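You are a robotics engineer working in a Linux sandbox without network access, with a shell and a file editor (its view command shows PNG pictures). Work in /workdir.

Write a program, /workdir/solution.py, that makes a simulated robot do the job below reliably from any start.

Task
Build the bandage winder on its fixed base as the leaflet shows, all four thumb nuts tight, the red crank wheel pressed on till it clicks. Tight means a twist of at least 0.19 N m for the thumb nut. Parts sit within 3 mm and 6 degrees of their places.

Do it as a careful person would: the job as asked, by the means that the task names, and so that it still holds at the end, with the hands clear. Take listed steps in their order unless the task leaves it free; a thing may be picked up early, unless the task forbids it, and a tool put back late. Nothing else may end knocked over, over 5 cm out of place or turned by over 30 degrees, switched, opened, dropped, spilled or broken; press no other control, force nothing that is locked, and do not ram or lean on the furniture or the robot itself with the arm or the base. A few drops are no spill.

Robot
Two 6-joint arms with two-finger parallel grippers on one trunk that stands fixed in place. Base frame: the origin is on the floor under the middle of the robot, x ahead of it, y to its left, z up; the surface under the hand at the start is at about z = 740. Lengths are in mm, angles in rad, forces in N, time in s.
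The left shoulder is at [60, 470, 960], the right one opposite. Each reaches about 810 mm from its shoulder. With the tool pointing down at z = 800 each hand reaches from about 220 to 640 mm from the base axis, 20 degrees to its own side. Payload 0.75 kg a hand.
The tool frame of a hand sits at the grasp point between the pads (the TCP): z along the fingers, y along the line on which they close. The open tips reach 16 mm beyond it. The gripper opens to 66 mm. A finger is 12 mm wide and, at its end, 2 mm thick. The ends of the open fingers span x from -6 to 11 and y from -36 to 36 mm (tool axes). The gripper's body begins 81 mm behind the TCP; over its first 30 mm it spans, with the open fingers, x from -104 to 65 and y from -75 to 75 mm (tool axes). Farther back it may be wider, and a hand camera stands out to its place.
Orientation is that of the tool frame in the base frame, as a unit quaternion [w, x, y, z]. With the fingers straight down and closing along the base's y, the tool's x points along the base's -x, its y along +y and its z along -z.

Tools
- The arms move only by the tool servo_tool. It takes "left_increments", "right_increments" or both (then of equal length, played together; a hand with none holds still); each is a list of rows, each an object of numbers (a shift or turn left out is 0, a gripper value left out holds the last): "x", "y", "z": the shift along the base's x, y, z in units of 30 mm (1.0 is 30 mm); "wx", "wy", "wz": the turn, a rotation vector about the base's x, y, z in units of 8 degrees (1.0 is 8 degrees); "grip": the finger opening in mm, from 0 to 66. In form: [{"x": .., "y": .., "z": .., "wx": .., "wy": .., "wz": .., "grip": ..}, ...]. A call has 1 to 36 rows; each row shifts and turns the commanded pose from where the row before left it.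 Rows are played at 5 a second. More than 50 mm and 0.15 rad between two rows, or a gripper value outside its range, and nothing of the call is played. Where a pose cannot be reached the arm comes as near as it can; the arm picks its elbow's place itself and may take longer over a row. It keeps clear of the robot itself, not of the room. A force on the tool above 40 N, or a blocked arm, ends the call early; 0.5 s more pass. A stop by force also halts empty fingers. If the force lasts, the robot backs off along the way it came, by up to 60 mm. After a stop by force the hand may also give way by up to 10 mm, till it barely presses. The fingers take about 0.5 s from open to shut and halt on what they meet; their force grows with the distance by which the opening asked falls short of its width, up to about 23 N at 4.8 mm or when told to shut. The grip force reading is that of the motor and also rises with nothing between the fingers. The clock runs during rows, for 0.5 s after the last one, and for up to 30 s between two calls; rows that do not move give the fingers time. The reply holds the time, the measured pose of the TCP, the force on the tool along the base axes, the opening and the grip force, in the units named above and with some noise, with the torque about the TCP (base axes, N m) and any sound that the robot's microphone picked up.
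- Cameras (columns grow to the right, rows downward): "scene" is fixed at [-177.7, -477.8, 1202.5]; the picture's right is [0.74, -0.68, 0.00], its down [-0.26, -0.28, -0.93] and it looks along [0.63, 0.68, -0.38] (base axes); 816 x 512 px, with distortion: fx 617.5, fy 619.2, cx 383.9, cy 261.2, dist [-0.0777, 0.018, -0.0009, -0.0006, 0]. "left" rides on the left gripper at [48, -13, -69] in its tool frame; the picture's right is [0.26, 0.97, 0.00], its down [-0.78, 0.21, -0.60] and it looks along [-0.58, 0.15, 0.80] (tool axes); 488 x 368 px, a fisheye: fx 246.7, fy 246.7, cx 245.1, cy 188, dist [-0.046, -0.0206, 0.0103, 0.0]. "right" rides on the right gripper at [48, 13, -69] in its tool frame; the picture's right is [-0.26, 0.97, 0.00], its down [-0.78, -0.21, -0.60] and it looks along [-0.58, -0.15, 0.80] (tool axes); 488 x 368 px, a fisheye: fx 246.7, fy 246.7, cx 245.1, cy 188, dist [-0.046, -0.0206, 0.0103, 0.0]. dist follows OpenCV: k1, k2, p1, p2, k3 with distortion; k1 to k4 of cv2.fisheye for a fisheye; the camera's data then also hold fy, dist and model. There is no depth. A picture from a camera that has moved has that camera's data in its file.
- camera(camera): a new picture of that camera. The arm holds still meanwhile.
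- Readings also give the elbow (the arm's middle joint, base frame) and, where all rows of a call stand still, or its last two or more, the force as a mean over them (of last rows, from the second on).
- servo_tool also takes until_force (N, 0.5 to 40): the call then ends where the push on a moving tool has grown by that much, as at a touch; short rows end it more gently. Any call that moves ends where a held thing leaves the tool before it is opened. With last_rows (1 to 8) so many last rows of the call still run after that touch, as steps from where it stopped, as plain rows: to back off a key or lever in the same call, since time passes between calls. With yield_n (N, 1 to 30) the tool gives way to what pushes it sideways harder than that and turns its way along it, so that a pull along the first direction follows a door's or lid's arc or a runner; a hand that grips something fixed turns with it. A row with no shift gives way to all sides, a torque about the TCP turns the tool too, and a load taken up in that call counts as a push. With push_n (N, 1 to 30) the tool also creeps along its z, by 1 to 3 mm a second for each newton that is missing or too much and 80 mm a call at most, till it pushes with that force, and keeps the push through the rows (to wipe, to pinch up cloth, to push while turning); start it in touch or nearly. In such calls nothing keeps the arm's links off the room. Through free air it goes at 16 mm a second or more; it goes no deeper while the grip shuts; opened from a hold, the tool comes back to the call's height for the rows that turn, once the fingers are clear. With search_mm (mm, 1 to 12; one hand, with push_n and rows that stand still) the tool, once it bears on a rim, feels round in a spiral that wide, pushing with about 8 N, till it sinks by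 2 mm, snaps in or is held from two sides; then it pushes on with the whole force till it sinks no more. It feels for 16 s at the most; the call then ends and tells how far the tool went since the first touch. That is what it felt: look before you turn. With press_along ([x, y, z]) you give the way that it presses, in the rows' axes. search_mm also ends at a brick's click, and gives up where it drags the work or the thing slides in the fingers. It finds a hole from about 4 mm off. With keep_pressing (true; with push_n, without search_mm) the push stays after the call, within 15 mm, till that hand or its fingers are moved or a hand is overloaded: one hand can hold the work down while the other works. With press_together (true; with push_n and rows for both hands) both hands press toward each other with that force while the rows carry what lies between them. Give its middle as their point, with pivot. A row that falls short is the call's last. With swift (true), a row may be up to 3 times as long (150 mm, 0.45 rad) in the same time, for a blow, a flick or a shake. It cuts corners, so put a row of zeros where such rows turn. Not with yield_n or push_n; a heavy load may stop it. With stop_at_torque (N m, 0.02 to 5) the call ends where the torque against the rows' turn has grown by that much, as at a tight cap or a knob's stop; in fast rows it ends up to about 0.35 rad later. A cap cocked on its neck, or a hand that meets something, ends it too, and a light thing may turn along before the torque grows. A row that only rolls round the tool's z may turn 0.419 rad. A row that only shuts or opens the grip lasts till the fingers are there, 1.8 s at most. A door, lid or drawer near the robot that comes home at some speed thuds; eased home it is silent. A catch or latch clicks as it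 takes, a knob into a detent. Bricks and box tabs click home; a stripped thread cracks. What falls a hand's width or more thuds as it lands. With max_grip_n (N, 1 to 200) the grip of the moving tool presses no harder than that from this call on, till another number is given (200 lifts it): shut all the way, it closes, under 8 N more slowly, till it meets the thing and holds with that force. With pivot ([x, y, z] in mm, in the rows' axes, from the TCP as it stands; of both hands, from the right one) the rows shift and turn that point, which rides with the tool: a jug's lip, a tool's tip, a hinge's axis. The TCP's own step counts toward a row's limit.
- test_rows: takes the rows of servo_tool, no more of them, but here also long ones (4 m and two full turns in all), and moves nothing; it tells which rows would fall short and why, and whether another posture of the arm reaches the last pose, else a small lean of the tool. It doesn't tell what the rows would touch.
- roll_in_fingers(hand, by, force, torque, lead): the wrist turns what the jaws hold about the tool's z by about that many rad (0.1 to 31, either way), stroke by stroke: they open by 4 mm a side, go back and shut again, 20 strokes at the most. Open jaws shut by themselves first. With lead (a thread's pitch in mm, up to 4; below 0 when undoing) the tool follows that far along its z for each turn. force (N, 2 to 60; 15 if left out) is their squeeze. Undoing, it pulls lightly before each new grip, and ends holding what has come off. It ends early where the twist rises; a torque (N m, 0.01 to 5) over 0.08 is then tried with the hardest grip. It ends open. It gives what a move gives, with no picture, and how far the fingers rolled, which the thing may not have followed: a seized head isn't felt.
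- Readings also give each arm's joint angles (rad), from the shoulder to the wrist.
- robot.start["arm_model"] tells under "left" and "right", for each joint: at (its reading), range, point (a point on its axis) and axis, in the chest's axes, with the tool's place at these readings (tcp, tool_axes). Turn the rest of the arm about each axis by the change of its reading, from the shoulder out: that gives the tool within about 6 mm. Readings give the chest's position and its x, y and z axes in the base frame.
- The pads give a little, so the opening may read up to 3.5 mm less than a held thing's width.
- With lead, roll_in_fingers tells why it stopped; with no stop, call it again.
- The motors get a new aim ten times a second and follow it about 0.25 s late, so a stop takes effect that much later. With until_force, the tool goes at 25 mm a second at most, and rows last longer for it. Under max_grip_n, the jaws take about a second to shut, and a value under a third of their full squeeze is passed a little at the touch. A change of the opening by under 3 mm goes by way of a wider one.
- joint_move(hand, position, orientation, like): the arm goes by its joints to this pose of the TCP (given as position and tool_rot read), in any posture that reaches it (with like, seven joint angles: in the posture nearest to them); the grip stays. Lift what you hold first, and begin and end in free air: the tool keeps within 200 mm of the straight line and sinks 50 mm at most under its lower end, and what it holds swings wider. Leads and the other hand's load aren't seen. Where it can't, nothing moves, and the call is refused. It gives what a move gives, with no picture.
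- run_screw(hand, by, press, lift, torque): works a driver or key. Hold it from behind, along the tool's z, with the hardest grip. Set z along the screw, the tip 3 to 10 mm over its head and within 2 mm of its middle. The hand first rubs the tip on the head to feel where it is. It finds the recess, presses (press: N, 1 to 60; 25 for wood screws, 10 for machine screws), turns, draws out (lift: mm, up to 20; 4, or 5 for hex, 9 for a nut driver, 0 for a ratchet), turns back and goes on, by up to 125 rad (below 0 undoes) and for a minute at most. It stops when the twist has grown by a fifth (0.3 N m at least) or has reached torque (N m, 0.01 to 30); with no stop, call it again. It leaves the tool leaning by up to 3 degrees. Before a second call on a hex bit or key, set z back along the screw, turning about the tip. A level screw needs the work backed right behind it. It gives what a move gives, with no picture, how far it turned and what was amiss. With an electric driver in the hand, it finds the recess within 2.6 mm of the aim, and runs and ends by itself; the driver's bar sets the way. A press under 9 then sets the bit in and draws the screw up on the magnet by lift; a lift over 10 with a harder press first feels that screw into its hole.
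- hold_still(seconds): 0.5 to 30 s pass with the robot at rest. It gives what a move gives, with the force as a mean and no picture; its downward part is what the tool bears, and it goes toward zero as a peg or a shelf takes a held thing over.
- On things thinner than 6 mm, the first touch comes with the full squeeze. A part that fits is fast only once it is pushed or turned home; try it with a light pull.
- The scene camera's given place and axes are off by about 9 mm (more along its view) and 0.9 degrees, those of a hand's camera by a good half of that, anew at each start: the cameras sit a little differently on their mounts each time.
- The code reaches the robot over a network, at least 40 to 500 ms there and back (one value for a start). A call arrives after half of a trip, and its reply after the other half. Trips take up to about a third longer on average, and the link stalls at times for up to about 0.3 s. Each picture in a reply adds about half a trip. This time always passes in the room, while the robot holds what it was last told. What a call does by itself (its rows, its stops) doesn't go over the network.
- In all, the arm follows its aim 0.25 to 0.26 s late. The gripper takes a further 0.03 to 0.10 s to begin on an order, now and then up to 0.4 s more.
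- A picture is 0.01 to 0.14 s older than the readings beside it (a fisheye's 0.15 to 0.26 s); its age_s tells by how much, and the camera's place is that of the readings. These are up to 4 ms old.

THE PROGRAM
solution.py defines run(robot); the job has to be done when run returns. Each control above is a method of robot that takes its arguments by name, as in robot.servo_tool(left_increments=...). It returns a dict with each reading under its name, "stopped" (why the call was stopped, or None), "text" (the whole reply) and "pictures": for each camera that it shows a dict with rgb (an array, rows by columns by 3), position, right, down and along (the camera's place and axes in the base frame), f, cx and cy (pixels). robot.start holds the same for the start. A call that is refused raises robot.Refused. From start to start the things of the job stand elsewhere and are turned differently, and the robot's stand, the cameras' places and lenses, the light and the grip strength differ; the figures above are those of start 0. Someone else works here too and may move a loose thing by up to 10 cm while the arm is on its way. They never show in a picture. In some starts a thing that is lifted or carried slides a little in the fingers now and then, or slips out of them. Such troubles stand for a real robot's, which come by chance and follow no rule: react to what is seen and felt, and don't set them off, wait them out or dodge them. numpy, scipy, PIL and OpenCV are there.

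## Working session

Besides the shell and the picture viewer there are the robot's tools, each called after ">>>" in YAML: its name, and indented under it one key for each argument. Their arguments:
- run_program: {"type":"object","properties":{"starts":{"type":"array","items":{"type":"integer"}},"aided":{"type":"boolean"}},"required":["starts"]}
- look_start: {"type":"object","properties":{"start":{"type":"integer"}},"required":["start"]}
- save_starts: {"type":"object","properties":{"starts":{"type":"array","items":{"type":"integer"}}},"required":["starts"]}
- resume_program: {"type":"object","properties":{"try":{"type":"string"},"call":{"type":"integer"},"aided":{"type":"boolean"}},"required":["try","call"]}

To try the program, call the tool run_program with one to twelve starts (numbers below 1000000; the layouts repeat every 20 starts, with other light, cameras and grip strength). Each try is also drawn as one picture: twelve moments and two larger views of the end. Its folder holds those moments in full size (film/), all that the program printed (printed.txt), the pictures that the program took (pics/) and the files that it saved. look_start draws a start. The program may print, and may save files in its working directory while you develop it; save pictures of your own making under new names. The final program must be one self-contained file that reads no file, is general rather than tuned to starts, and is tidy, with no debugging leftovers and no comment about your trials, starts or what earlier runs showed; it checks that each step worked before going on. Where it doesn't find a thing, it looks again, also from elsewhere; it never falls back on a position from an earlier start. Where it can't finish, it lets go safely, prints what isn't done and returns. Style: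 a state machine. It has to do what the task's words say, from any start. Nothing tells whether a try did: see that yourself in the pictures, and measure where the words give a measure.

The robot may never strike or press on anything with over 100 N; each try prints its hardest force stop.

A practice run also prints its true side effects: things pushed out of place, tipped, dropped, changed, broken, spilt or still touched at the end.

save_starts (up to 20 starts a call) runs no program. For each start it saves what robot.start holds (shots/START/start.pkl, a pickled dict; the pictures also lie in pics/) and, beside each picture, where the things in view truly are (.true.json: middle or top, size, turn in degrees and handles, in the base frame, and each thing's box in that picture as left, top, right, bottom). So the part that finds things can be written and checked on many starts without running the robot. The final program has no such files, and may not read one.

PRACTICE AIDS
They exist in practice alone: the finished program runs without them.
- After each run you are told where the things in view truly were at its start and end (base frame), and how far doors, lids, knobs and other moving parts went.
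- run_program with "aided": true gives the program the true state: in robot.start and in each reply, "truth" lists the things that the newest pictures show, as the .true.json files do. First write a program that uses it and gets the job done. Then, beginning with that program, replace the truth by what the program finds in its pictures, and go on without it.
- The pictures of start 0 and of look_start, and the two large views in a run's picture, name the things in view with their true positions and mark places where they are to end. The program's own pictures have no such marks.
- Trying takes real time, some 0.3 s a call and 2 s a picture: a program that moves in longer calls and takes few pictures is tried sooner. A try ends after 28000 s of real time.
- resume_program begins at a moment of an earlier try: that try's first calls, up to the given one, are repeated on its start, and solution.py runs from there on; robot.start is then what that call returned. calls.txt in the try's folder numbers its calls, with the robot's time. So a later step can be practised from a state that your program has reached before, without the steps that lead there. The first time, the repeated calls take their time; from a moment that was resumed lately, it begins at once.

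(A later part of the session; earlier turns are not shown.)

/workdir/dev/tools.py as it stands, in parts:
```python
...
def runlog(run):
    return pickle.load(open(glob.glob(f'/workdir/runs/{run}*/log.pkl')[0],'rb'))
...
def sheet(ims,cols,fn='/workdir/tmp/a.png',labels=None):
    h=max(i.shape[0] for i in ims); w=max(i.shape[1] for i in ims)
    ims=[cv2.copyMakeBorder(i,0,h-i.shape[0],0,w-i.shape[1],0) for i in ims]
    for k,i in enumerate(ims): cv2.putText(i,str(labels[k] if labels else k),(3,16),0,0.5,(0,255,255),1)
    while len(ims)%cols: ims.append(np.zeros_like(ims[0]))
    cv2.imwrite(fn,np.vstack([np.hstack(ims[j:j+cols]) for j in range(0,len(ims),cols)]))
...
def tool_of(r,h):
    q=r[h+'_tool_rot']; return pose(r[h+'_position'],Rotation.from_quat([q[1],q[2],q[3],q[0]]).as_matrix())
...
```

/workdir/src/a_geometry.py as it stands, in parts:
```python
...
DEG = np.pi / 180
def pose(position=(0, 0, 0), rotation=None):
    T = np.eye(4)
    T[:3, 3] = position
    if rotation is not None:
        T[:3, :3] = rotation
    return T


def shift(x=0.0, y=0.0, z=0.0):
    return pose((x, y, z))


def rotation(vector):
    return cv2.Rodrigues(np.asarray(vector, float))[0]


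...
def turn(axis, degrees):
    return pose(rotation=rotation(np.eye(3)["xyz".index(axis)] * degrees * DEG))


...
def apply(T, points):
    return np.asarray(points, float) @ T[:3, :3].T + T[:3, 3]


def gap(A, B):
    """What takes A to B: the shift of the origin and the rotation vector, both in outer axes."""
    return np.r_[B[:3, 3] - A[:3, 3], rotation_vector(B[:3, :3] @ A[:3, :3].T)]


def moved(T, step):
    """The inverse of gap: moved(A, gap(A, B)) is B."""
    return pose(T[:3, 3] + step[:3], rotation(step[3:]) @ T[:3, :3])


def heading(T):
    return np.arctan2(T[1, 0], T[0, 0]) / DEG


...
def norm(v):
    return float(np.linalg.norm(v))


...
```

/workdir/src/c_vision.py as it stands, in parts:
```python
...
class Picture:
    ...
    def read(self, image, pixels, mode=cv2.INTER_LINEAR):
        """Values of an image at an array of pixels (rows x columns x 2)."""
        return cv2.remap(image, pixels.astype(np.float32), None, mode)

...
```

View /workdir/tmp/a.png

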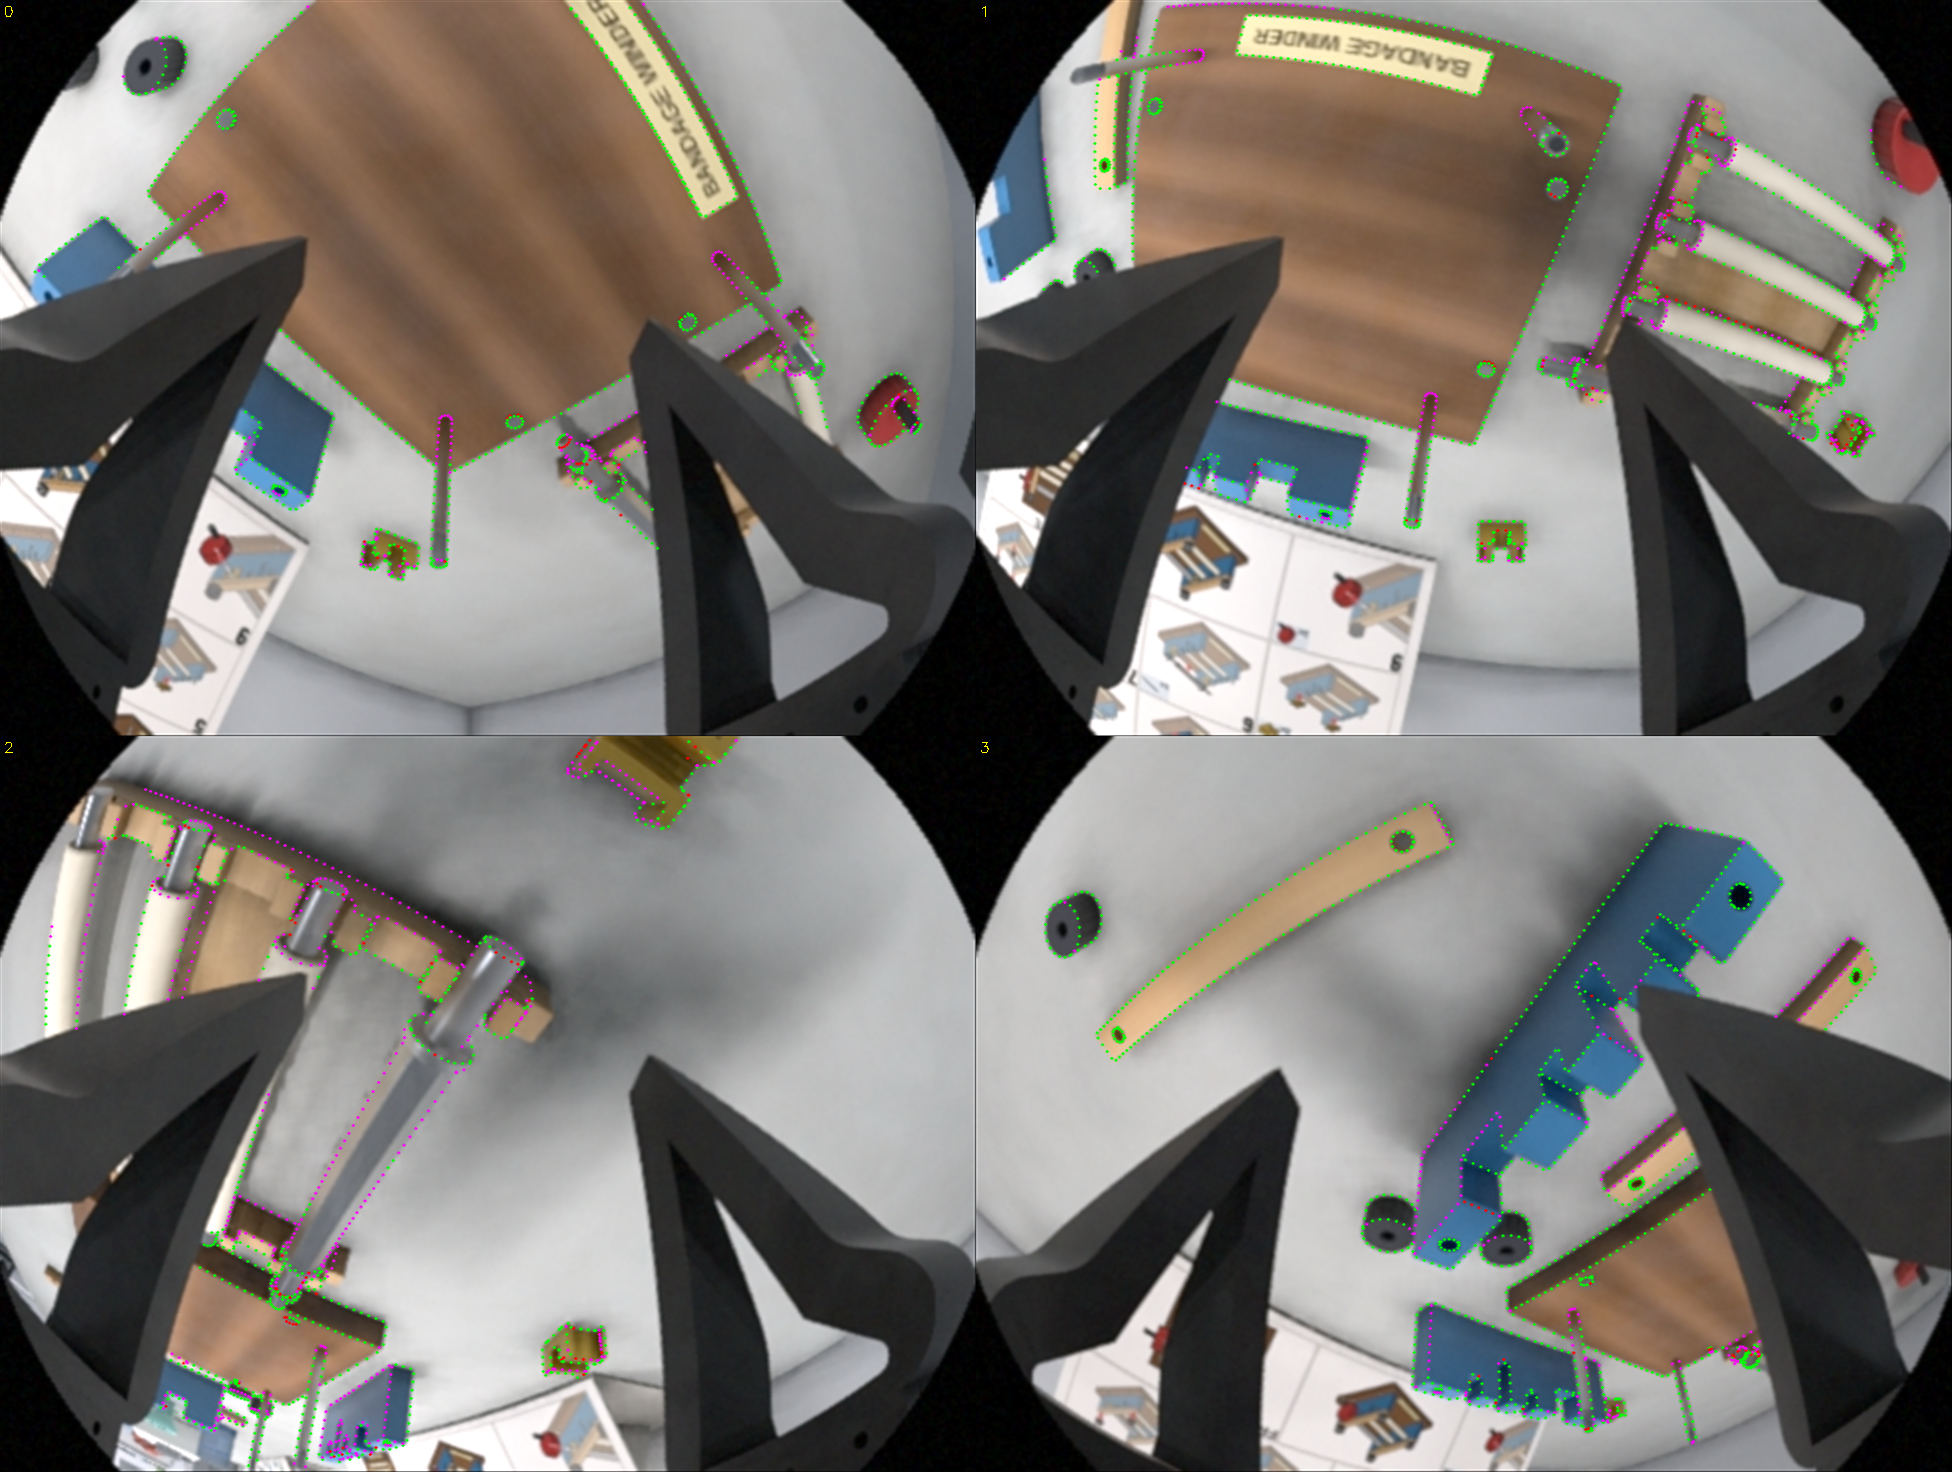

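```bash
cd /workdir; cat > src/d_chain.py <<'E'


# ---------------------------------------------------------------------------------------------
# The arms
# ---------------------------------------------------------------------------------------------
JOINTS = [0, 1, 3, 4, 5, 6]     # the readings' third angle belongs to no joint


class Chain:
    """The kinematics of an arm, from robot.start["arm_model"]."""

    def __init__(self, start, side):
        model = start["arm_model"][side]
        chest = np.array(start["chest position"], float)
        self.zero = np.array(model["at"])[JOINTS]
        self.limits = np.array(model["range"])[JOINTS]
        self.points = np.array(model["point"])[JOINTS] + chest
        self.axes = np.array(model["axis"])[JOINTS]
        self.axes /= np.linalg.norm(self.axes, axis=1)[:, None]
        self.tool = pose(model["tcp"] + chest, Rotation.from_matrix(np.array(model["tool_axes"]).T).as_matrix())

    def forward(self, q):
        """The tool's pose, and how its point and its turn change with each joint."""
        T, points, axes = np.eye(4), [], []
        for point, axis, angle in zip(self.points, self.axes, q - self.zero):
            points.append(apply(T, point))
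            axes.append(T[:3, :3] @ axis)
            R = rotation(axis * angle)
            T = T @ pose(point - R @ point, R)
        T = T @ self.tool
        return T, np.vstack([np.cross(axes, T[:3, 3] - points).T, np.transpose(axes)])

    def solve(self, T, q):
        """Joint angles near q for a pose, and the miss that is left (mm)."""
        scale = np.array([1, 1, 1, 200, 200, 200])
        for _ in range(40):
            now, slopes = self.forward(q)
            miss, slopes = gap(now, T) * scale, slopes * scale[:, None]
            if norm(miss) < 0.005:
                break
            step = np.linalg.solve(slopes.T @ slopes + (0.5 + norm(miss)) * np.eye(6), slopes.T @ miss)
            q = np.clip(q + step / max(1, norm(step) / 0.5), *self.limits.T)
        return q, norm(miss)
E
cat > tmp/t6.py <<'E'
exec(open('/workdir/dev/tools.py').read())
import matplotlib; matplotlib.use('Agg')
E
python3 tmp/t6.py; cat > tmp/t6.py <<'E'
exec(open('/workdir/dev/tools.py').read())
s,log=runlog('004')
for h in('left','right'):
    ch=Chain(s,h); C=tool_of(s,h); C[:3,:3]=np.diag([-1.,1,-1]); rows=[]; qp=np.array(s[h+'_joint angles'])[JOINTS]
    for n,k,o in log:
        if n!='servo_tool' or h+'_increments' not in k: continue
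        for r in k[h+'_increments']:
            C=moved(C,np.array([r.get(a,0) for a in('x','y','z','wx','wy','wz')])*np.r_[[30]*3,[8*DEG]*3])
        q=np.array(o[h+'_joint angles'])[JOINTS]; T=tool_of(o,h); fk=gap(ch.forward(q)[0],T)
        qm,_=ch.solve(T,q); qc,e=ch.solve(C,q)
        J=ch.forward(q)[1]; tau=J.T@np.r_[np.array(o[h+'_wrist_force'])/1000,o[h+'_ft_torque']]
        print(h[0],np.round((qc-qm)*1000).astype(int),np.round((qm-qp)*1000).astype(int),tau.round(2),'fk',np.abs(fk[:3]).max().round(1),'OUT' if 'out of reach' in o['text'] else '')
        qp=qm
E
python3 tmp/t6.py | awk 'NR<=24 || (NR>44 && NR<=70) || NR>88'
```

```text
l [ -1   9  -9  -1 -15   0] [ 192  460  -46   -1 -412  186] [-0.67  0.43  2.32 -0.26  1.67 -0.03] fk 0.6 
l [  0   6  -5  -1 -15   0] [-1  3 -4  0  1 -1] [-0.07  0.53  2.27  0.06  1.56  0.03] fk 0.4 
l [ -1   7  -6   0 -14  -1] [ 1  0  0 -1 -2  1] [-0.08  0.73  2.28  0.03  1.46  0.01] fk 0.6 
l [ -3   7  -8   0 -12  -3] [ 1  3 -2  0 -1  1] [ 0.08  0.05  1.66  0.09  1.35 -0.01] fk 0.4 
l [ -4   7 -10   2  -8  -4] [ 0  2 -2 -1 -2  0] [-0.09  0.34  2.28  0.04  1.61  0.02] fk 0.6 
l [-4  6 -8  2 -9 -4] [-1  5 -7  0  2 -1] [0.01 0.61 2.46 0.11 1.59 0.07] fk 0.5 
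l [ -5   7 -10   2  -8  -5] [ 0  1 -2  0  1  0] [0.18 0.61 2.57 0.13 1.66 0.03] fk 0.5 
l [-6  5 -8  1 -5 -6] [ 0  5 -6  0 -2  0] [-0.24  0.32  2.28 -0.03  1.51  0.04] fk 0.6 
l [ -5   7 -12   1  -4  -5] [-2  0 -1  0  0 -2] [0.09 0.58 2.5  0.12 1.47 0.04] fk 0.1 
l [-3  4 -6  1 -6 -4] [ 0  0 -1  0  1  0] [0.35 0.6  2.17 0.27 1.24 0.06] fk 0.3 
l [-2  1 -2  1 -8 -2] [0 0 0 0 0 0] [-0.18 -0.15  0.59 -0.01  0.53  0.04] fk 0.3 
l [-1 -2  2  1 -9 -1] [0 0 0 0 0 0] [ 0.12 -0.23  0.17  0.12  0.3   0.03] fk 0.4 
l [  0  -5   8   3 -12  -1] [ 1  1 -1 -2  1  1] [ 0.13 -0.55 -0.91  0.11 -0.34  0.02] fk 0.4 
l [  1  -7   8   2 -12   1] [ 0 -1  3  1 -1  0] [ 0.26 -0.98 -1.67  0.12 -0.68 -0.02] fk 0.3 
l [  2 -10  12   2 -13   1] [ 1  0  1  0 -1  1] [-0.08 -0.59 -1.31 -0.01 -0.58 -0.  ] fk 0.1 
l [  1 -12   8   1 -11   1] [ 2 -1  8  1 -3  2] [ 0.18 -0.75 -1.67  0.12 -0.77  0.03] fk 0.2 
l [  1 -15   5   1  -9   0] [ 2  0  6  0 -3  2] [-0.09 -0.81 -1.69 -0.02 -0.79 -0.04] fk 0.0 
l [ -1 -16   1   2  -6  -2] [ 0 -1  7  0 -3  0] [ 0.1  -0.49 -1.92  0.1  -1.12 -0.  ] fk 0.2 
l [ -3 -18   4   2  -7  -4] [ 0  0  1  0 -1  0] [-0.34 -0.61 -2.24 -0.13 -1.25 -0.  ] fk 0.3 
l [ -5 -20   1   2  -6  -6] [ 0  0  5  0 -2  0] [ 0.33 -0.64 -2.02  0.15 -1.09 -0.  ] fk 0.2 
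l [ -6 -21   3   2  -6  -7] [-1  0  1  0 -1 -1] [ 0.29 -0.31 -1.71  0.19 -1.05  0.05] fk 0.3 
l [ -7 -24   6   3  -9  -7] [-1  1  0  0  2 -1] [ 0.2  -0.23 -2.18  0.13 -1.48  0.03] fk 0.3 
l [ -5 -26   6   3 -10  -6] [-3  0  3  0  0 -3] [-0.07 -0.09 -2.06  0.02 -1.38  0.03] fk 0.3 
l [ -3 -23   2   3  -9  -4] [0 0 1 0 0 0] [-0.23 -0.42 -2.29 -0.06 -1.44  0.03] fk 0.2 
l [ -1  -7  10   3 -12  -2] [ 1  0  0 -1 -2  3] [-0.6  -0.44 -0.43 -0.23  0.01  0.01] fk 0.5 
l [ -8  11 -21   9   1 -13] [ -13  189 -313   -1  120   -6] [ 0.57  1.03  2.63  0.2   1.71 -0.02] fk 0.4 
l [-4  6  2  6 -8 -4] [ -11   80   85    9 -174  -22] [ 0.15 -0.98 -0.92  0.03 -0.23  0.03] fk 0.3 
l [  3 -35  -5   1   6  -5] [  60  -91  254    0 -114 -622] [ 0.11  0.33 -1.8  -0.02 -1.47 -0.01] fk 0.1 
l [  1 -18 -17  -4  -2  -3] [ -28    1  -97   30   73 -923] [ 0.02  1.3   1.6  -0.03  0.64  0.01] fk 0.2 
l [ 10   9 -14 -15  -5  14] [  61   67 -150  -26   41   67] [ 0.19  0.67  2.63  0.08  1.78 -0.02] fk 0.3 
l [ -7 -37  -4  10  -4  -1] [ -40    0  116  -17  -29 2230] [ 0.06 -0.04 -2.6   0.05 -1.9  -0.01] fk 0.8 
l [ -3 -36   5   4  -4 -11] [ -94 -261  372   48 -162 -788] [ 0.23  0.41 -1.86  0.08 -1.35 -0.02] fk 0.4 
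l [ 10  17 -30  -5   7  12] [ 224  202 -367  -37  124  218] [-0.12  0.49  2.38 -0.    1.55  0.01] fk 0.3 
l [ -5   5 -23   0  13  -6] [-343  209 -314   -4  134 -332] [ 0.57  1.46  3.24  0.16  2.17 -0.02] fk 0.4 
l [ -6 -34   2   2   0 -10] [-241 -400  624    3 -196 -241] [ 0.12  0.01 -2.28  0.   -1.51  0.  ] fk 0.3 
l [ -4  -7   8   1 -11  -8] [  -3   -3   71    1 -117   -6] [-0.11 -0.64 -1.34 -0.07 -0.56  0.01] fk 0.2 
l [-3  8  1  0 -5 -6] [   0  121   53    1 -163    0] [ 0.09 -1.08 -0.36  0.08  0.21  0.02] fk 0.4 
l [  2   7 -19  -3   9   7] [164  73 -97   1  42 157] [-0.03  0.31  1.86 -0.04  1.02 -0.01] fk 0.8 
l [ -7 -31  -1  -2  -9  -8] [-328  -47  121   -3  -41 -314] [ 0.19  0.03 -2.39  0.13 -1.44  0.03] fk 0.4 
l [ -6 -31   5  -1  -8 -10] [ 184 -168  168  -11  -45  187] [ 0.07  0.07 -2.14  0.02 -1.26  0.02] fk 0.1 
l [ -4   6 -18   7   4  -9] [ 183  187 -314  -35  131 1243] [-0.36  0.42  2.26 -0.06  1.28  0.04] fk 0.3 
l [ -1 -26  -9  -6  -2   2] [ -398   -33   146    49   -65 -2690] [ 0.13  0.91 -0.52  0.03 -0.74 -0.01] fk 0.4 
l [  3 -29 -15  -9   0  16] [-160 -127  -22  -35  135 1070] [ 0.04  1.48  0.75  0.08 -0.23  0.02] fk 0.2 
l [  3   9   2  -5 -12  10] [ -13   78   65   25 -217  -10] [ 0.18 -1.06 -0.9  -0.01 -0.11 -0.03] fk 0.6 
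l [ 4 11 -7 -6 -2  6] [  -2   42   17    9  -21 -794] [-0.04 -1.31 -0.83 -0.03 -0.    0.  ] fk 0.6 
l [  6   6 -11 -11 -12  15] [   0    6   -4    0   17 -795] [0.16 0.69 2.16 0.07 1.01 0.02] fk 0.6 
l [  6  11 -21  -8   3  16] [  16   77 -157  -17   82 1596] [ 0.01  0.6   2.52 -0.01  1.34 -0.02] fk 0.5 
l [  -3  -26   27  666  -31 -658] [ -47 -177  515  850 -768 -870] [ 0.01  1.31 -1.17  0.06 -0.31  0.02] fk 0.5 
l [  4 -29  22  -4 -40   5] [  28  -60 -410 -837  861  855] [-0.18  0.55  1.5  -0.06  0.75 -0.02] fk 0.3 
l [ 19 -27  35 -12 -61  27] [ 298 -442  591  -11 -116  297] [ 0.09 -0.1  -1.72  0.11 -0.96  0.03] fk 0.2 
r [  2 -24  10 -15 -26  10] [  -1    0   72  -15 -116   -4] [-0.13 -0.9  -2.72  0.04 -1.77  0.05] fk 0.2 
r [  4 -24 -14 -17 -14  14] [ -1 -38 -36  -1  89   2] [ 0.09  1.77  1.03  0.06 -0.04  0.03] fk 0.3 
r [  4 -29  22  -8 -42  -2] [  50    1  -54   24   38 -638] [-0.04  2.1   2.26 -0.12  0.85 -0.02] fk 0.5 
r [  7   7  22 -18 -43  12] [  12    6   93  -17 -131   -5] [-0.1  -1.41 -1.15  0.04 -0.23  0.02] fk 0.4 
r [  8  -6   6 -18 -32  18] [  2  -1 -36  -9  89   5] [-0.2   1.22  2.4  -0.04  1.36 -0.02] fk 0.6 
r [  2 -25   5  -3 -14  14] [  89  -56   96  -24    1 1843] [ 0.34  0.08 -2.59  0.1  -2.13 -0.01] fk 0.7 
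r [ -7 -18  -2   7 -13  -2] [   0  -12  125   15 -173    7] [ 0.31  0.21 -2.35  0.05 -1.74 -0.02] fk 0.4 
r [ -8 -26  -8   2  -6  -6] [ -7 -35 -56  15  99 -13] [ 0.04  1.54  1.14 -0.    0.11  0.02] fk 0.6 
r [ -7 -11  -2   0 -13  -2] [-274  -21  -18    9   19 -283] [ 0.14  1.19  1.69 -0.01  0.66  0.01] fk 0.4 
r [ -2  17  -1 -10  -9   4] [  -3  101   93   -5 -215    3] [ 0.12 -1.17 -1.09  0.1  -0.25  0.02] fk 0.4 
r [  2 -24  -4  -6  -9   3] [  1 -53 -69 -13 200   5] [-0.28  2.01  1.25 -0.1   0.01  0.01] fk 0.5 
r [  4 -17  20 -10 -29  10] [ -86 -344  448   11 -161  -95] [ 0.4   0.1  -2.19  0.21 -1.46 -0.01] fk 0.4 
r [  4  35  -3 -11 -19  13] [   3  144  127   -9 -298   10] [-0.15 -0.77 -0.84 -0.06 -0.17 -0.02] fk 0.2 
r [  3 -13 -11  -6  -7   9] [ -1 -93 -80  -2 255  -2] [-0.14  1.67  0.99 -0.05 -0.14  0.03] fk 0.5 
r [  2  16  -4  -9 -17  16] [ -45    9 -147    8   67  -53] [ 0.03  0.65  2.74 -0.08  1.49 -0.02] fk 0.6 
r [  1  31   5 -14 -27  15] [   1  185   66   -1 -239   10] [ 0.21 -1.42 -1.41  0.12 -0.33  0.02] fk 0.3 
r [  0 -18   0 -10 -18   8] [  -1 -118  -41   -6  218    0] [-0.19  1.58  0.93 -0.09 -0.13 -0.03] fk 0.7 
r [  9   8   2 -15 -28   7] [  76  237 -526   42  236 -976] [-0.17  0.73  2.74 -0.12  1.87  0.01] fk 0.5 
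r [  4  29 -17 -21 -15  17] [  27  111  103  -36 -220   18] [-0.45 -1.42 -1.34 -0.14 -0.36  0.  ] fk 0.5 
r [  0 -31   3 -16 -30  11] [  -1  -38 -104   -8  212    8] [ 0.16  1.45  0.67  0.02 -0.22 -0.01] fk 0.5 
r [  0 -18  20  19 -44 -24] [  -10  -108   331   553  -431 -1025] [-0.39  0.37 -1.4   0.07 -1.02 -0.04] fk 0.3 Traceback (most recent call last):
  File "/workdir/tmp/t6.py", line 2, in <module>
    import matplotlib; matplotlib.use('Agg')
    ^^^^^^^^^^^^^^^^^
ModuleNotFoundError: No module named 'matplotlib'
```

```bash
cd /workdir; cat > dev/lib1.py <<'E'

import time, pickle
def tool_of(r,h):
    q=r[h+'_tool_rot']; return pose(r[h+'_position'],Rotation.from_quat([q[1],q[2],q[3],q[0]]).as_matrix())
DOWN=turn('y',180)
class B:
    def __init__(s,robot):
        s.r=robot; s.last=robot.start; s.log=[]; s.ch={h:Chain(robot.start,h) for h in('left','right')}
        s.C={h:tool_of(s.last,h) for h in s.ch}
    def q(s,h): return np.array(s.last[h+'_joint angles'])[JOINTS]
    def call(s,name,tag=None,**k):
        o=getattr(s.r,name)(**k); o['tag']=tag; o['C']=dict(s.C)
        s.last={**s.last,**o}; s.log.append((name,k,o)); return o
    def path(s,h,Ts,tag=None,**k):
        rows=[]
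        for T in Ts:
            g=gap(s.C[h],T)/np.r_[[30]*3,[8*DEG]*3]; rows.append(dict(zip(('x','y','z','wx','wy','wz'),map(float,g)))); s.C[h]=T
        return s.call('servo_tool',tag,**{h+'_increments':rows},**k)
    def go(s,h,T,tag=None,step=35,rest=1):
        g=gap(s.C[h],T); n=int(np.ceil(max(norm(g[:3])/step,norm(g[3:])/.13,1)))
        return s.path(h,[moved(s.C[h],g*(i+1)/n) for i in range(n)]+[T]*rest,tag)
    def save(s): pickle.dump((s.r.start,s.log),open('log.pkl','wb'))
E
cat > dev/e3.py <<'E'
def run(robot):
    b=B(robot); h='left'; ch=b.ch[h]; rng=np.random.default_rng(0)
    b.go('right',shift(300,-300,950)@DOWN)
    T=shift(480,150,880)@DOWN
    b.go(h,T); q0,_=ch.solve(T,b.q(h)); F=lambda d: ch.forward(q0+np.asarray(d)/1000*np.array([1,1,-1,1,1,1]))[0]
    d=0
    for s in [2]*22+[-2]*44+[2]*22:
        d+=s; b.path(h,[F(d)],'ramp')
    for i in range(50):
        b.path(h,[F(rng.uniform(-40,40,6))],'rand')
    amp=np.array([10,30,20,10,10,10.])
    for mode in('d1','d2','d3'):
      for i in range(10):
        c=rng.uniform(-20,20,6)
        if mode=='d1': seq=[a*(-1)**k for k,a in enumerate(np.linspace(1.6,.2,10))]+[0]
        if mode=='d2': seq=[a*(-1)**k for k,a in enumerate(np.linspace(1.3,.3,7)) for _ in(0,1)]+[0]
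        if mode=='d3': seq=[-1.5,-1.5]+list(np.linspace(-1.5,0,8))
        b.path(h,[F(c+amp*a) for a in seq],mode)
    # kinematic error: many postures looking at the base
    for i in range(45):
        while True:
            p=np.array([rng.uniform(330,600),rng.uniform(0,330),rng.uniform(880,980)])
            yaw=np.degrees(np.arctan2(120-p[1],520-p[0]))+rng.uniform(-30,30) if np.hypot(120-p[1],490-p[0])>70 else rng.uniform(-120,60)
            T=pose(p)@turn('z',-35+rng.uniform(-60,60))@turn('y',-rng.uniform(0,35))
            T=T@turn('z',yaw-heading(T))@DOWN
            q,e=ch.solve(T,q0)
            if e<.1 and q[2]>.45 and -130<yaw<70 and q[4]>.5: break
        b.go(h,T,'kin',rest=2); b.call('camera',camera=h)
    b.save()
E
cat src/a_geometry.py src/d_chain.py dev/lib1.py dev/e3.py > solution.py
```

```text
(no output)
```

>>> run_program:
  starts: [7,17]

```text
start 7: the program crashed; ended at 110 s after 124 calls; force stops 0; side effects: none; picture: runs/005_start7/film.png
truly, at the start (base frame, mm): winder cheek middle [446.0, -76.0, 768.0], turned -96.0 degrees; brass bearing middle [288.0, 113.0, 750.0], turned 103.0 degrees; clamp bar middle [589.0, -2.0, 746.0], turned 95.0 degrees; winder cheek middle [597.0, -126.0, 768.0], turned -90.0 degrees; brass bearing middle [654.0, 206.0, 750.0], turned -123.0 degrees; clamp bar middle [456.0, -247.0, 746.0], turned 123.0 degrees; guide roller middle [494.0, 415.0, 760.0], turned -22.0 degrees; guide roller middle [532.0, 400.0, 760.0], turned -22.0 degrees; guide roller middle [569.0, 385.0, 760.0], turned -22.0 degrees; winder spindle middle [602.0, 361.0, 761.0], turned -22.0 degrees; thumb nut middle [642.0, 146.0, 748.0], turned 177.0 degrees; thumb nut middle [352.0, 93.0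, 748.0], turned 176.0 degrees; thumb nut middle [285.0, -78.0, 748.0], turned 120.0 degrees; thumb nut middle [425.0, -147.0, 748.0], turned 74.0 degrees; crank wheel middle [309.0, 284.0, 762.0], turned 171.0 degrees; solution cup middle [380.0, -385.0, 758.0], turned -90.0 degrees
truly, at the end (base frame, mm): winder cheek middle [446.0, -76.0, 768.0], turned -96.0 degrees; brass bearing middle [288.0, 113.0, 750.0], turned 103.0 degrees; clamp bar middle [589.0, -2.0, 746.0], turned 95.0 degrees; winder cheek middle [597.0, -126.0, 768.0], turned -90.0 degrees; brass bearing middle [654.0, 206.0, 750.0], turned -123.0 degrees; clamp bar middle [456.0, -247.0, 746.0], turned 123.0 degrees; guide roller middle [494.0, 415.0, 760.0], turned -22.0 degrees; guide roller middle [532.0, 400.0, 760.0], turned -22.0 degrees; guide roller middle [569.0, 385.0, 760.0], turned -22.0 degrees; winder spindle middle [602.0, 361.0, 761.0], turned -22.0 degrees; thumb nut middle [642.0, 146.0, 748.0], turned 177.0 degrees; thumb nut middle [352.0, 93.0, 748.0], turned 176.0 degrees; thumb nut middle [285.0, -78.0, 748.0], turned 120.0 degrees; thumb nut middle [425.0, -147.0, 748.0], turned 74.0 degrees; crank wheel middle [309.0, 284.0, 762.0], turned 171.0 degrees; solution cup middle [380.0, -385.0, 758.0], turned -90.0 degrees
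Traceback (most recent call last):
  File "solution.py", line 240, in run
    b.path(h,[F(rng.uniform(-40,40,6))],'rand')
    ~~~~~~^^^^^^^^^^^^^^^^^^^^^^^^^^^^^^^^^^^^^
  File "solution.py", line 226, in path
    return s.call('servo_tool',tag,**{h+'_increments':rows},**k)
           ~~~~~~^^^^^^^^^^^^^^^^^^^^^^^^^^^^^^^^^^^^^^^^^^^^^^^
  File "solution.py", line 220, in call
    o=getattr(s.r,name)(**k); o['tag']=tag; o['C']=dict(s.C)
Refused: row 1 steps farther than a row can; nothing moved

start 17: the program crashed; ended at 139 s after 124 calls; force stops 0; side effects: none; picture: runs/005_start17/film.png
truly, at the start (base frame, mm): winder cheek middle [487.0, -38.0, 768.0], turned -88.0 degrees; brass bearing middle [323.0, 488.0, 750.0], turned -144.0 degrees; clamp bar middle [519.0, -177.0, 746.0], turned -74.0 degrees; winder cheek middle [505.0, -87.0, 768.0], turned -81.0 degrees; brass bearing middle [332.0, 108.0, 750.0], turned -104.0 degrees; clamp bar middle [566.0, -294.0, 746.0], turned 90.0 degrees; guide roller middle [402.0, 345.0, 760.0], turned 5.0 degrees; guide roller middle [442.0, 349.0, 760.0], turned 5.0 degrees; guide roller middle [482.0, 352.0, 760.0], turned 5.0 degrees; winder spindle middle [523.0, 346.0, 761.0], turned 5.0 degrees; thumb nut middle [634.0, 172.0, 748.0], turned -43.0 degrees; thumb nut middle [363.0, 18.0, 748.0], turned -158.0 degrees; thumb nut middle [294.0, 7.0, 748.0], turned -32.0 degrees; thumb nut middle [369.0, -27.0, 748.0], turned 4.0 degrees; crank wheel middle [521.0, 509.0, 762.0], turned -55.0 degrees; notched rest middle [463.0, 351.0, 751.0], turned -85.0 degrees
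truly, at the end (base frame, mm): winder cheek middle [487.0, -38.0, 768.0], turned -88.0 degrees; brass bearing middle [323.0, 488.0, 750.0], turned -144.0 degrees; clamp bar middle [519.0, -177.0, 746.0], turned -74.0 degrees; winder cheek middle [505.0, -87.0, 768.0], turned -81.0 degrees; brass bearing middle [332.0, 108.0, 750.0], turned -104.0 degrees; clamp bar middle [566.0, -294.0, 746.0], turned 90.0 degrees; guide roller middle [402.0, 345.0, 760.0], turned 5.0 degrees; guide roller middle [442.0, 349.0, 760.0], turned 5.0 degrees; guide roller middle [482.0, 352.0, 760.0], turned 5.0 degrees; winder spindle middle [523.0, 346.0, 761.0], turned 5.0 degrees; thumb nut middle [634.0, 172.0, 748.0], turned -43.0 degrees; thumb nut middle [363.0, 18.0, 748.0], turned -158.0 degrees; thumb nut middle [294.0, 7.0, 748.0], turned -32.0 degrees; thumb nut middle [369.0, -27.0, 748.0], turned 4.0 degrees; crank wheel middle [521.0, 509.0, 762.0], turned -55.0 degrees; solution cup middle [380.0, -385.0, 758.0], turned -90.0 degrees
Traceback (most recent call last):
  File "solution.py", line 240, in run
    b.path(h,[F(rng.uniform(-40,40,6))],'rand')
    ~~~~~~^^^^^^^^^^^^^^^^^^^^^^^^^^^^^^^^^^^^^
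  File "solution.py", line 226, in path
    return s.call('servo_tool',tag,**{h+'_increments':rows},**k)
           ~~~~~~^^^^^^^^^^^^^^^^^^^^^^^^^^^^^^^^^^^^^^^^^^^^^^^
  File "solution.py", line 220, in call
    o=getattr(s.r,name)(**k); o['tag']=tag; o['C']=dict(s.C)
Refused: row 1 steps farther than a row can; nothing moved
```

```bash
cd /workdir; ls runs
```

```text
002_start1
003_start1
004_start0
005_start17
005_start7
```

```bash
cd /workdir; sed -i 's/rng.uniform(-40,40,6)/rng.uniform(-22,22,6)/; s/amp=np.array(\[10,30,20,10,10,10.\])/amp=np.array([8,22,14,8,8,8.])/' dev/e3.py; sed -i "s/return s.call('servo_tool',tag,\*\*{h+'_increments':rows},\*\*k)/return s.call('servo_tool',tag,**{h+'_increments':rows},**k,**({'swift':True} if max(np.linalg.norm([r['x'],r['y'],r['z']]) for r in rows)>1.65 else {}))/" dev/lib1.py; cat src/a_geometry.py src/d_chain.py dev/lib1.py dev/e3.py > solution.py
```

```text
(no output)
```

>>> run_program:
  starts: [7,17]
  aided: true

```text
start 7: the program ran to its end; ended at 352 s after 260 calls; force stops 0; side effects: none; picture: runs/006_start7/film.png
truly, at the start (base frame, mm): winder cheek middle [446.0, -76.0, 768.0], turned -96.0 degrees; brass bearing middle [288.0, 113.0, 750.0], turned 103.0 degrees; clamp bar middle [589.0, -2.0, 746.0], turned 95.0 degrees; winder cheek middle [597.0, -126.0, 768.0], turned -90.0 degrees; brass bearing middle [654.0, 206.0, 750.0], turned -123.0 degrees; clamp bar middle [456.0, -247.0, 746.0], turned 123.0 degrees; guide roller middle [494.0, 415.0, 760.0], turned -22.0 degrees; guide roller middle [532.0, 400.0, 760.0], turned -22.0 degrees; guide roller middle [569.0, 385.0, 760.0], turned -22.0 degrees; winder spindle middle [602.0, 361.0, 761.0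], turned -22.0 degrees; thumb nut middle [642.0, 146.0, 748.0], turned 177.0 degrees; thumb nut middle [352.0, 93.0, 748.0], turned 176.0 degrees; thumb nut middle [285.0, -78.0, 748.0], turned 120.0 degrees; thumb nut middle [425.0, -147.0, 748.0], turned 74.0 degrees; crank wheel middle [309.0, 284.0, 762.0], turned 171.0 degrees; solution cup middle [380.0, -385.0, 758.0], turned -90.0 degrees
truly, at the end (base frame, mm): winder cheek middle [446.0, -76.0, 768.0], turned -96.0 degrees; brass bearing middle [288.0, 113.0, 750.0], turned 103.0 degrees; clamp bar middle [589.0, -2.0, 746.0], turned 95.0 degrees; winder cheek middle [597.0, -126.0, 768.0], turned -90.0 degrees; brass bearing middle [654.0, 206.0, 750.0], turned -123.0 degrees; clamp bar middle [456.0, -247.0, 746.0], turned 123.0 degrees; guide roller middle [494.0, 415.0, 760.0], turned -22.0 degrees; guide roller middle [532.0, 400.0, 760.0], turned -22.0 degrees; guide roller middle [569.0, 385.0, 760.0], turned -22.0 degrees; winder spindle middle [602.0, 361.0, 761.0], turned -22.0 degrees; thumb nut middle [642.0, 146.0, 748.0], turned 177.0 degrees; thumb nut middle [352.0, 93.0, 748.0], turned 176.0 degrees; thumb nut middle [285.0, -78.0, 748.0], turned 120.0 degrees; thumb nut middle [425.0, -147.0, 748.0], turned 74.0 degrees; crank wheel middle [309.0, 284.0, 762.0], turned 171.0 degrees; solution cup middle [380.0, -385.0, 758.0], turned -90.0 degrees

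start 17: the program ran to its end; ended at 415 s after 260 calls; force stops 0; side effects: none; picture: runs/006_start17/film.png
truly, at the start (base frame, mm): winder cheek middle [487.0, -38.0, 768.0], turned -88.0 degrees; brass bearing middle [323.0, 488.0, 750.0], turned -144.0 degrees; clamp bar middle [519.0, -177.0, 746.0], turned -74.0 degrees; winder cheek middle [505.0, -87.0, 768.0], turned -81.0 degrees; brass bearing middle [332.0, 108.0, 750.0], turned -104.0 degrees; clamp bar middle [566.0, -294.0, 746.0], turned 90.0 degrees; guide roller middle [402.0, 345.0, 760.0], turned 5.0 degrees; guide roller middle [442.0, 349.0, 760.0], turned 5.0 degrees; guide roller middle [482.0, 352.0, 760.0], turned 5.0 degrees; winder spindle middle [523.0, 346.0, 761.0], turned 5.0 degrees; thumb nut middle [634.0, 172.0, 748.0], turned -43.0 degrees; thumb nut middle [363.0, 18.0, 748.0], turned -158.0 degrees; thumb nut middle [294.0, 7.0, 748.0], turned -32.0 degrees; thumb nut middle [369.0, -27.0, 748.0], turned 4.0 degrees; crank wheel middle [521.0, 509.0, 762.0], turned -55.0 degrees; notched rest middle [463.0, 351.0, 751.0], turned -85.0 degrees
truly, at the end (base frame, mm): winder cheek middle [487.0, -38.0, 768.0], turned -88.0 degrees; clamp bar middle [519.0, -177.0, 746.0], turned -74.0 degrees; winder cheek middle [505.0, -87.0, 768.0], turned -81.0 degrees; brass bearing middle [332.0, 108.0, 750.0], turned -104.0 degrees; clamp bar middle [566.0, -294.0, 746.0], turned 90.0 degrees; guide roller middle [402.0, 345.0, 760.0], turned 5.0 degrees; guide roller middle [442.0, 349.0, 760.0], turned 5.0 degrees; guide roller middle [482.0, 352.0, 760.0], turned 5.0 degrees; winder spindle middle [523.0, 346.0, 761.0], turned 5.0 degrees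; thumb nut middle [634.0, 172.0, 748.0], turned -43.0 degrees; thumb nut middle [363.0, 18.0, 748.0], turned -158.0 degrees; thumb nut middle [294.0, 7.0, 748.0], turned -32.0 degrees; thumb nut middle [369.0, -27.0, 748.0], turned 4.0 degrees; crank wheel middle [521.0, 509.0, 762.0], turned -55.0 degrees; notched rest middle [463.0, 351.0, 751.0], turned -85.0 degrees; solution cup middle [380.0, -385.0, 758.0], turned -90.0 degrees
```

```bash
cd /workdir; ls -l --time-style=full-iso runs/006*/ | grep -E 'solution|log.pkl|film.png'
```

```text
-rw-r--r-- 1 agent agent  1064031 1970-01-01 00:00:00.000000000 +0000 film.png
-rw-r--r-- 1 agent agent 27751678 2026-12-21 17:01:26.371743832 +0000 log.pkl
-rw-r--r-- 1 agent agent    10673 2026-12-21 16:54:49.911863142 +0000 solution.py
-rw-r--r-- 1 agent agent  1056692 1970-01-01 00:00:00.000000000 +0000 film.png
-rw-r--r-- 1 agent agent 27752577 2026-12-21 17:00:37.703742155 +0000 log.pkl
-rw-r--r-- 1 agent agent    10673 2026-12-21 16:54:48.286439755 +0000 solution.py
```

```bash
cd /workdir; cat > tmp/t7.py <<'E'
exec(open('/workdir/dev/tools.py').read())
ims=[]
for run in('006_start7','006_start17'):
    s,log=runlog(run); h='left'; ch=Chain(s,h); D={}
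    for n,k,o in log:
        if n!='servo_tool' or not o['tag']: continue
        q=np.array(o[h+'_joint angles'])[JOINTS]; T=tool_of(o,h)
        Tq,J=ch.forward(q); W=np.diag([1/.1]*3+[1/.0008]*3); A=np.vstack([W@J,np.eye(6)/.0006]); qm=q+np.linalg.lstsq(A,np.r_[W@gap(Tq,T),np.zeros(6)],rcond=None)[0]
        qc,e=ch.solve(o['C'][h],q); D.setdefault(o['tag'],[]).append((qc*1000,qm*1000,gap(o['C'][h],T)))
    qc,qm=np.array([d[0] for d in D['ramp']]),np.array([d[1] for d in D['ramp']]); c0=qc[0]
    row=[]
    for j in range(6):
        im=np.full((300,300,3),255,np.uint8); f=lambda a,b:(int(150+a*3),int(150-b*3))
        for g in range(-40,41,10): cv2.line(im,f(g,-50),f(g,50),(220,)*3); cv2.line(im,f(-50,g),f(50,g),(220,)*3)
        pts=[f(a-c0[j],b-a) for a,b in zip(qc[:,j],qm[:,j])]
        cv2.polylines(im,[np.array(pts)],False,(200,0,0))
        R=D['rand']
        for a,b in zip(R,R[1:]): cv2.circle(im,f(b[0][j]-a[1][j],b[1][j]-b[0][j]),2,(0,0,255),-1)
        ims.append(im)
    for m in('d1','d2','d3','kin'):
        e=np.array([d[1]-d[0] for d in D[m]]); g=np.array([d[2] for d in D[m]]); print(run,m,e.mean(0).round(1),e.std(0).round(1),g.mean(0)[:3].round(1),g.std(0)[:3].round(2))
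sheet(ims,6)
E
python3 tmp/t7.py
```

```text
006_start7 d1 [ -1.4   3.3  29.4   4.8 -14.3  -2.8] [1.5 7.  2.5 1.7 2.7 1.7] [ -4.6   3.3 -10.2] [0.68 0.67 3.51]
006_start7 d2 [ -1.8   1.5  27.3   6.1 -13.3  -3.6] [1.2 2.6 3.2 1.2 2.1 2. ] [-4.1  2.9 -8.7] [0.7  0.59 1.2 ]
006_start7 d3 [ -4.9 -17.5  36.2   2.1 -19.   -8.3] [0.9 4.7 3.2 0.9 1.8 1.6] [-2.5  4.6 -1.3] [0.5  0.53 2.07]
006_start7 kin [ -5.4  -6.1  25.1  10.6  -0.3 -11.2] [ 5.8 16.3 19.7 14.1 18.1 14. ] [-4.4  4.  -4.8] [1.91 1.64 6.09]
006_start17 d1 [-0.3  8.3 16.1  1.1 -7.   0.8] [1.  6.5 4.  1.7 3.9 2.1] [-3.   2.2 -9. ] [0.53 0.5  3.15]
006_start17 d2 [-0.1 10.2  9.2  1.6 -2.1  0.6] [0.8 2.2 3.5 0.9 2.  2.2] [-2.5  1.6 -8.1] [0.59 0.59 1.19]
006_start17 d3 [ -2.7 -11.1  18.6  -2.6  -7.8  -2.6] [1.2 4.1 3.5 1.4 2.6 2. ] [-1.   3.2  0.4] [0.55 0.61 2.47]
006_start17 kin [-3.8  0.5 10.9  8.5  5.3 -8.2] [ 5.4 16.1 14.9 14.6 14.5 12.6] [-2.7  2.3 -3.6] [1.91 1.74 6.82]
```

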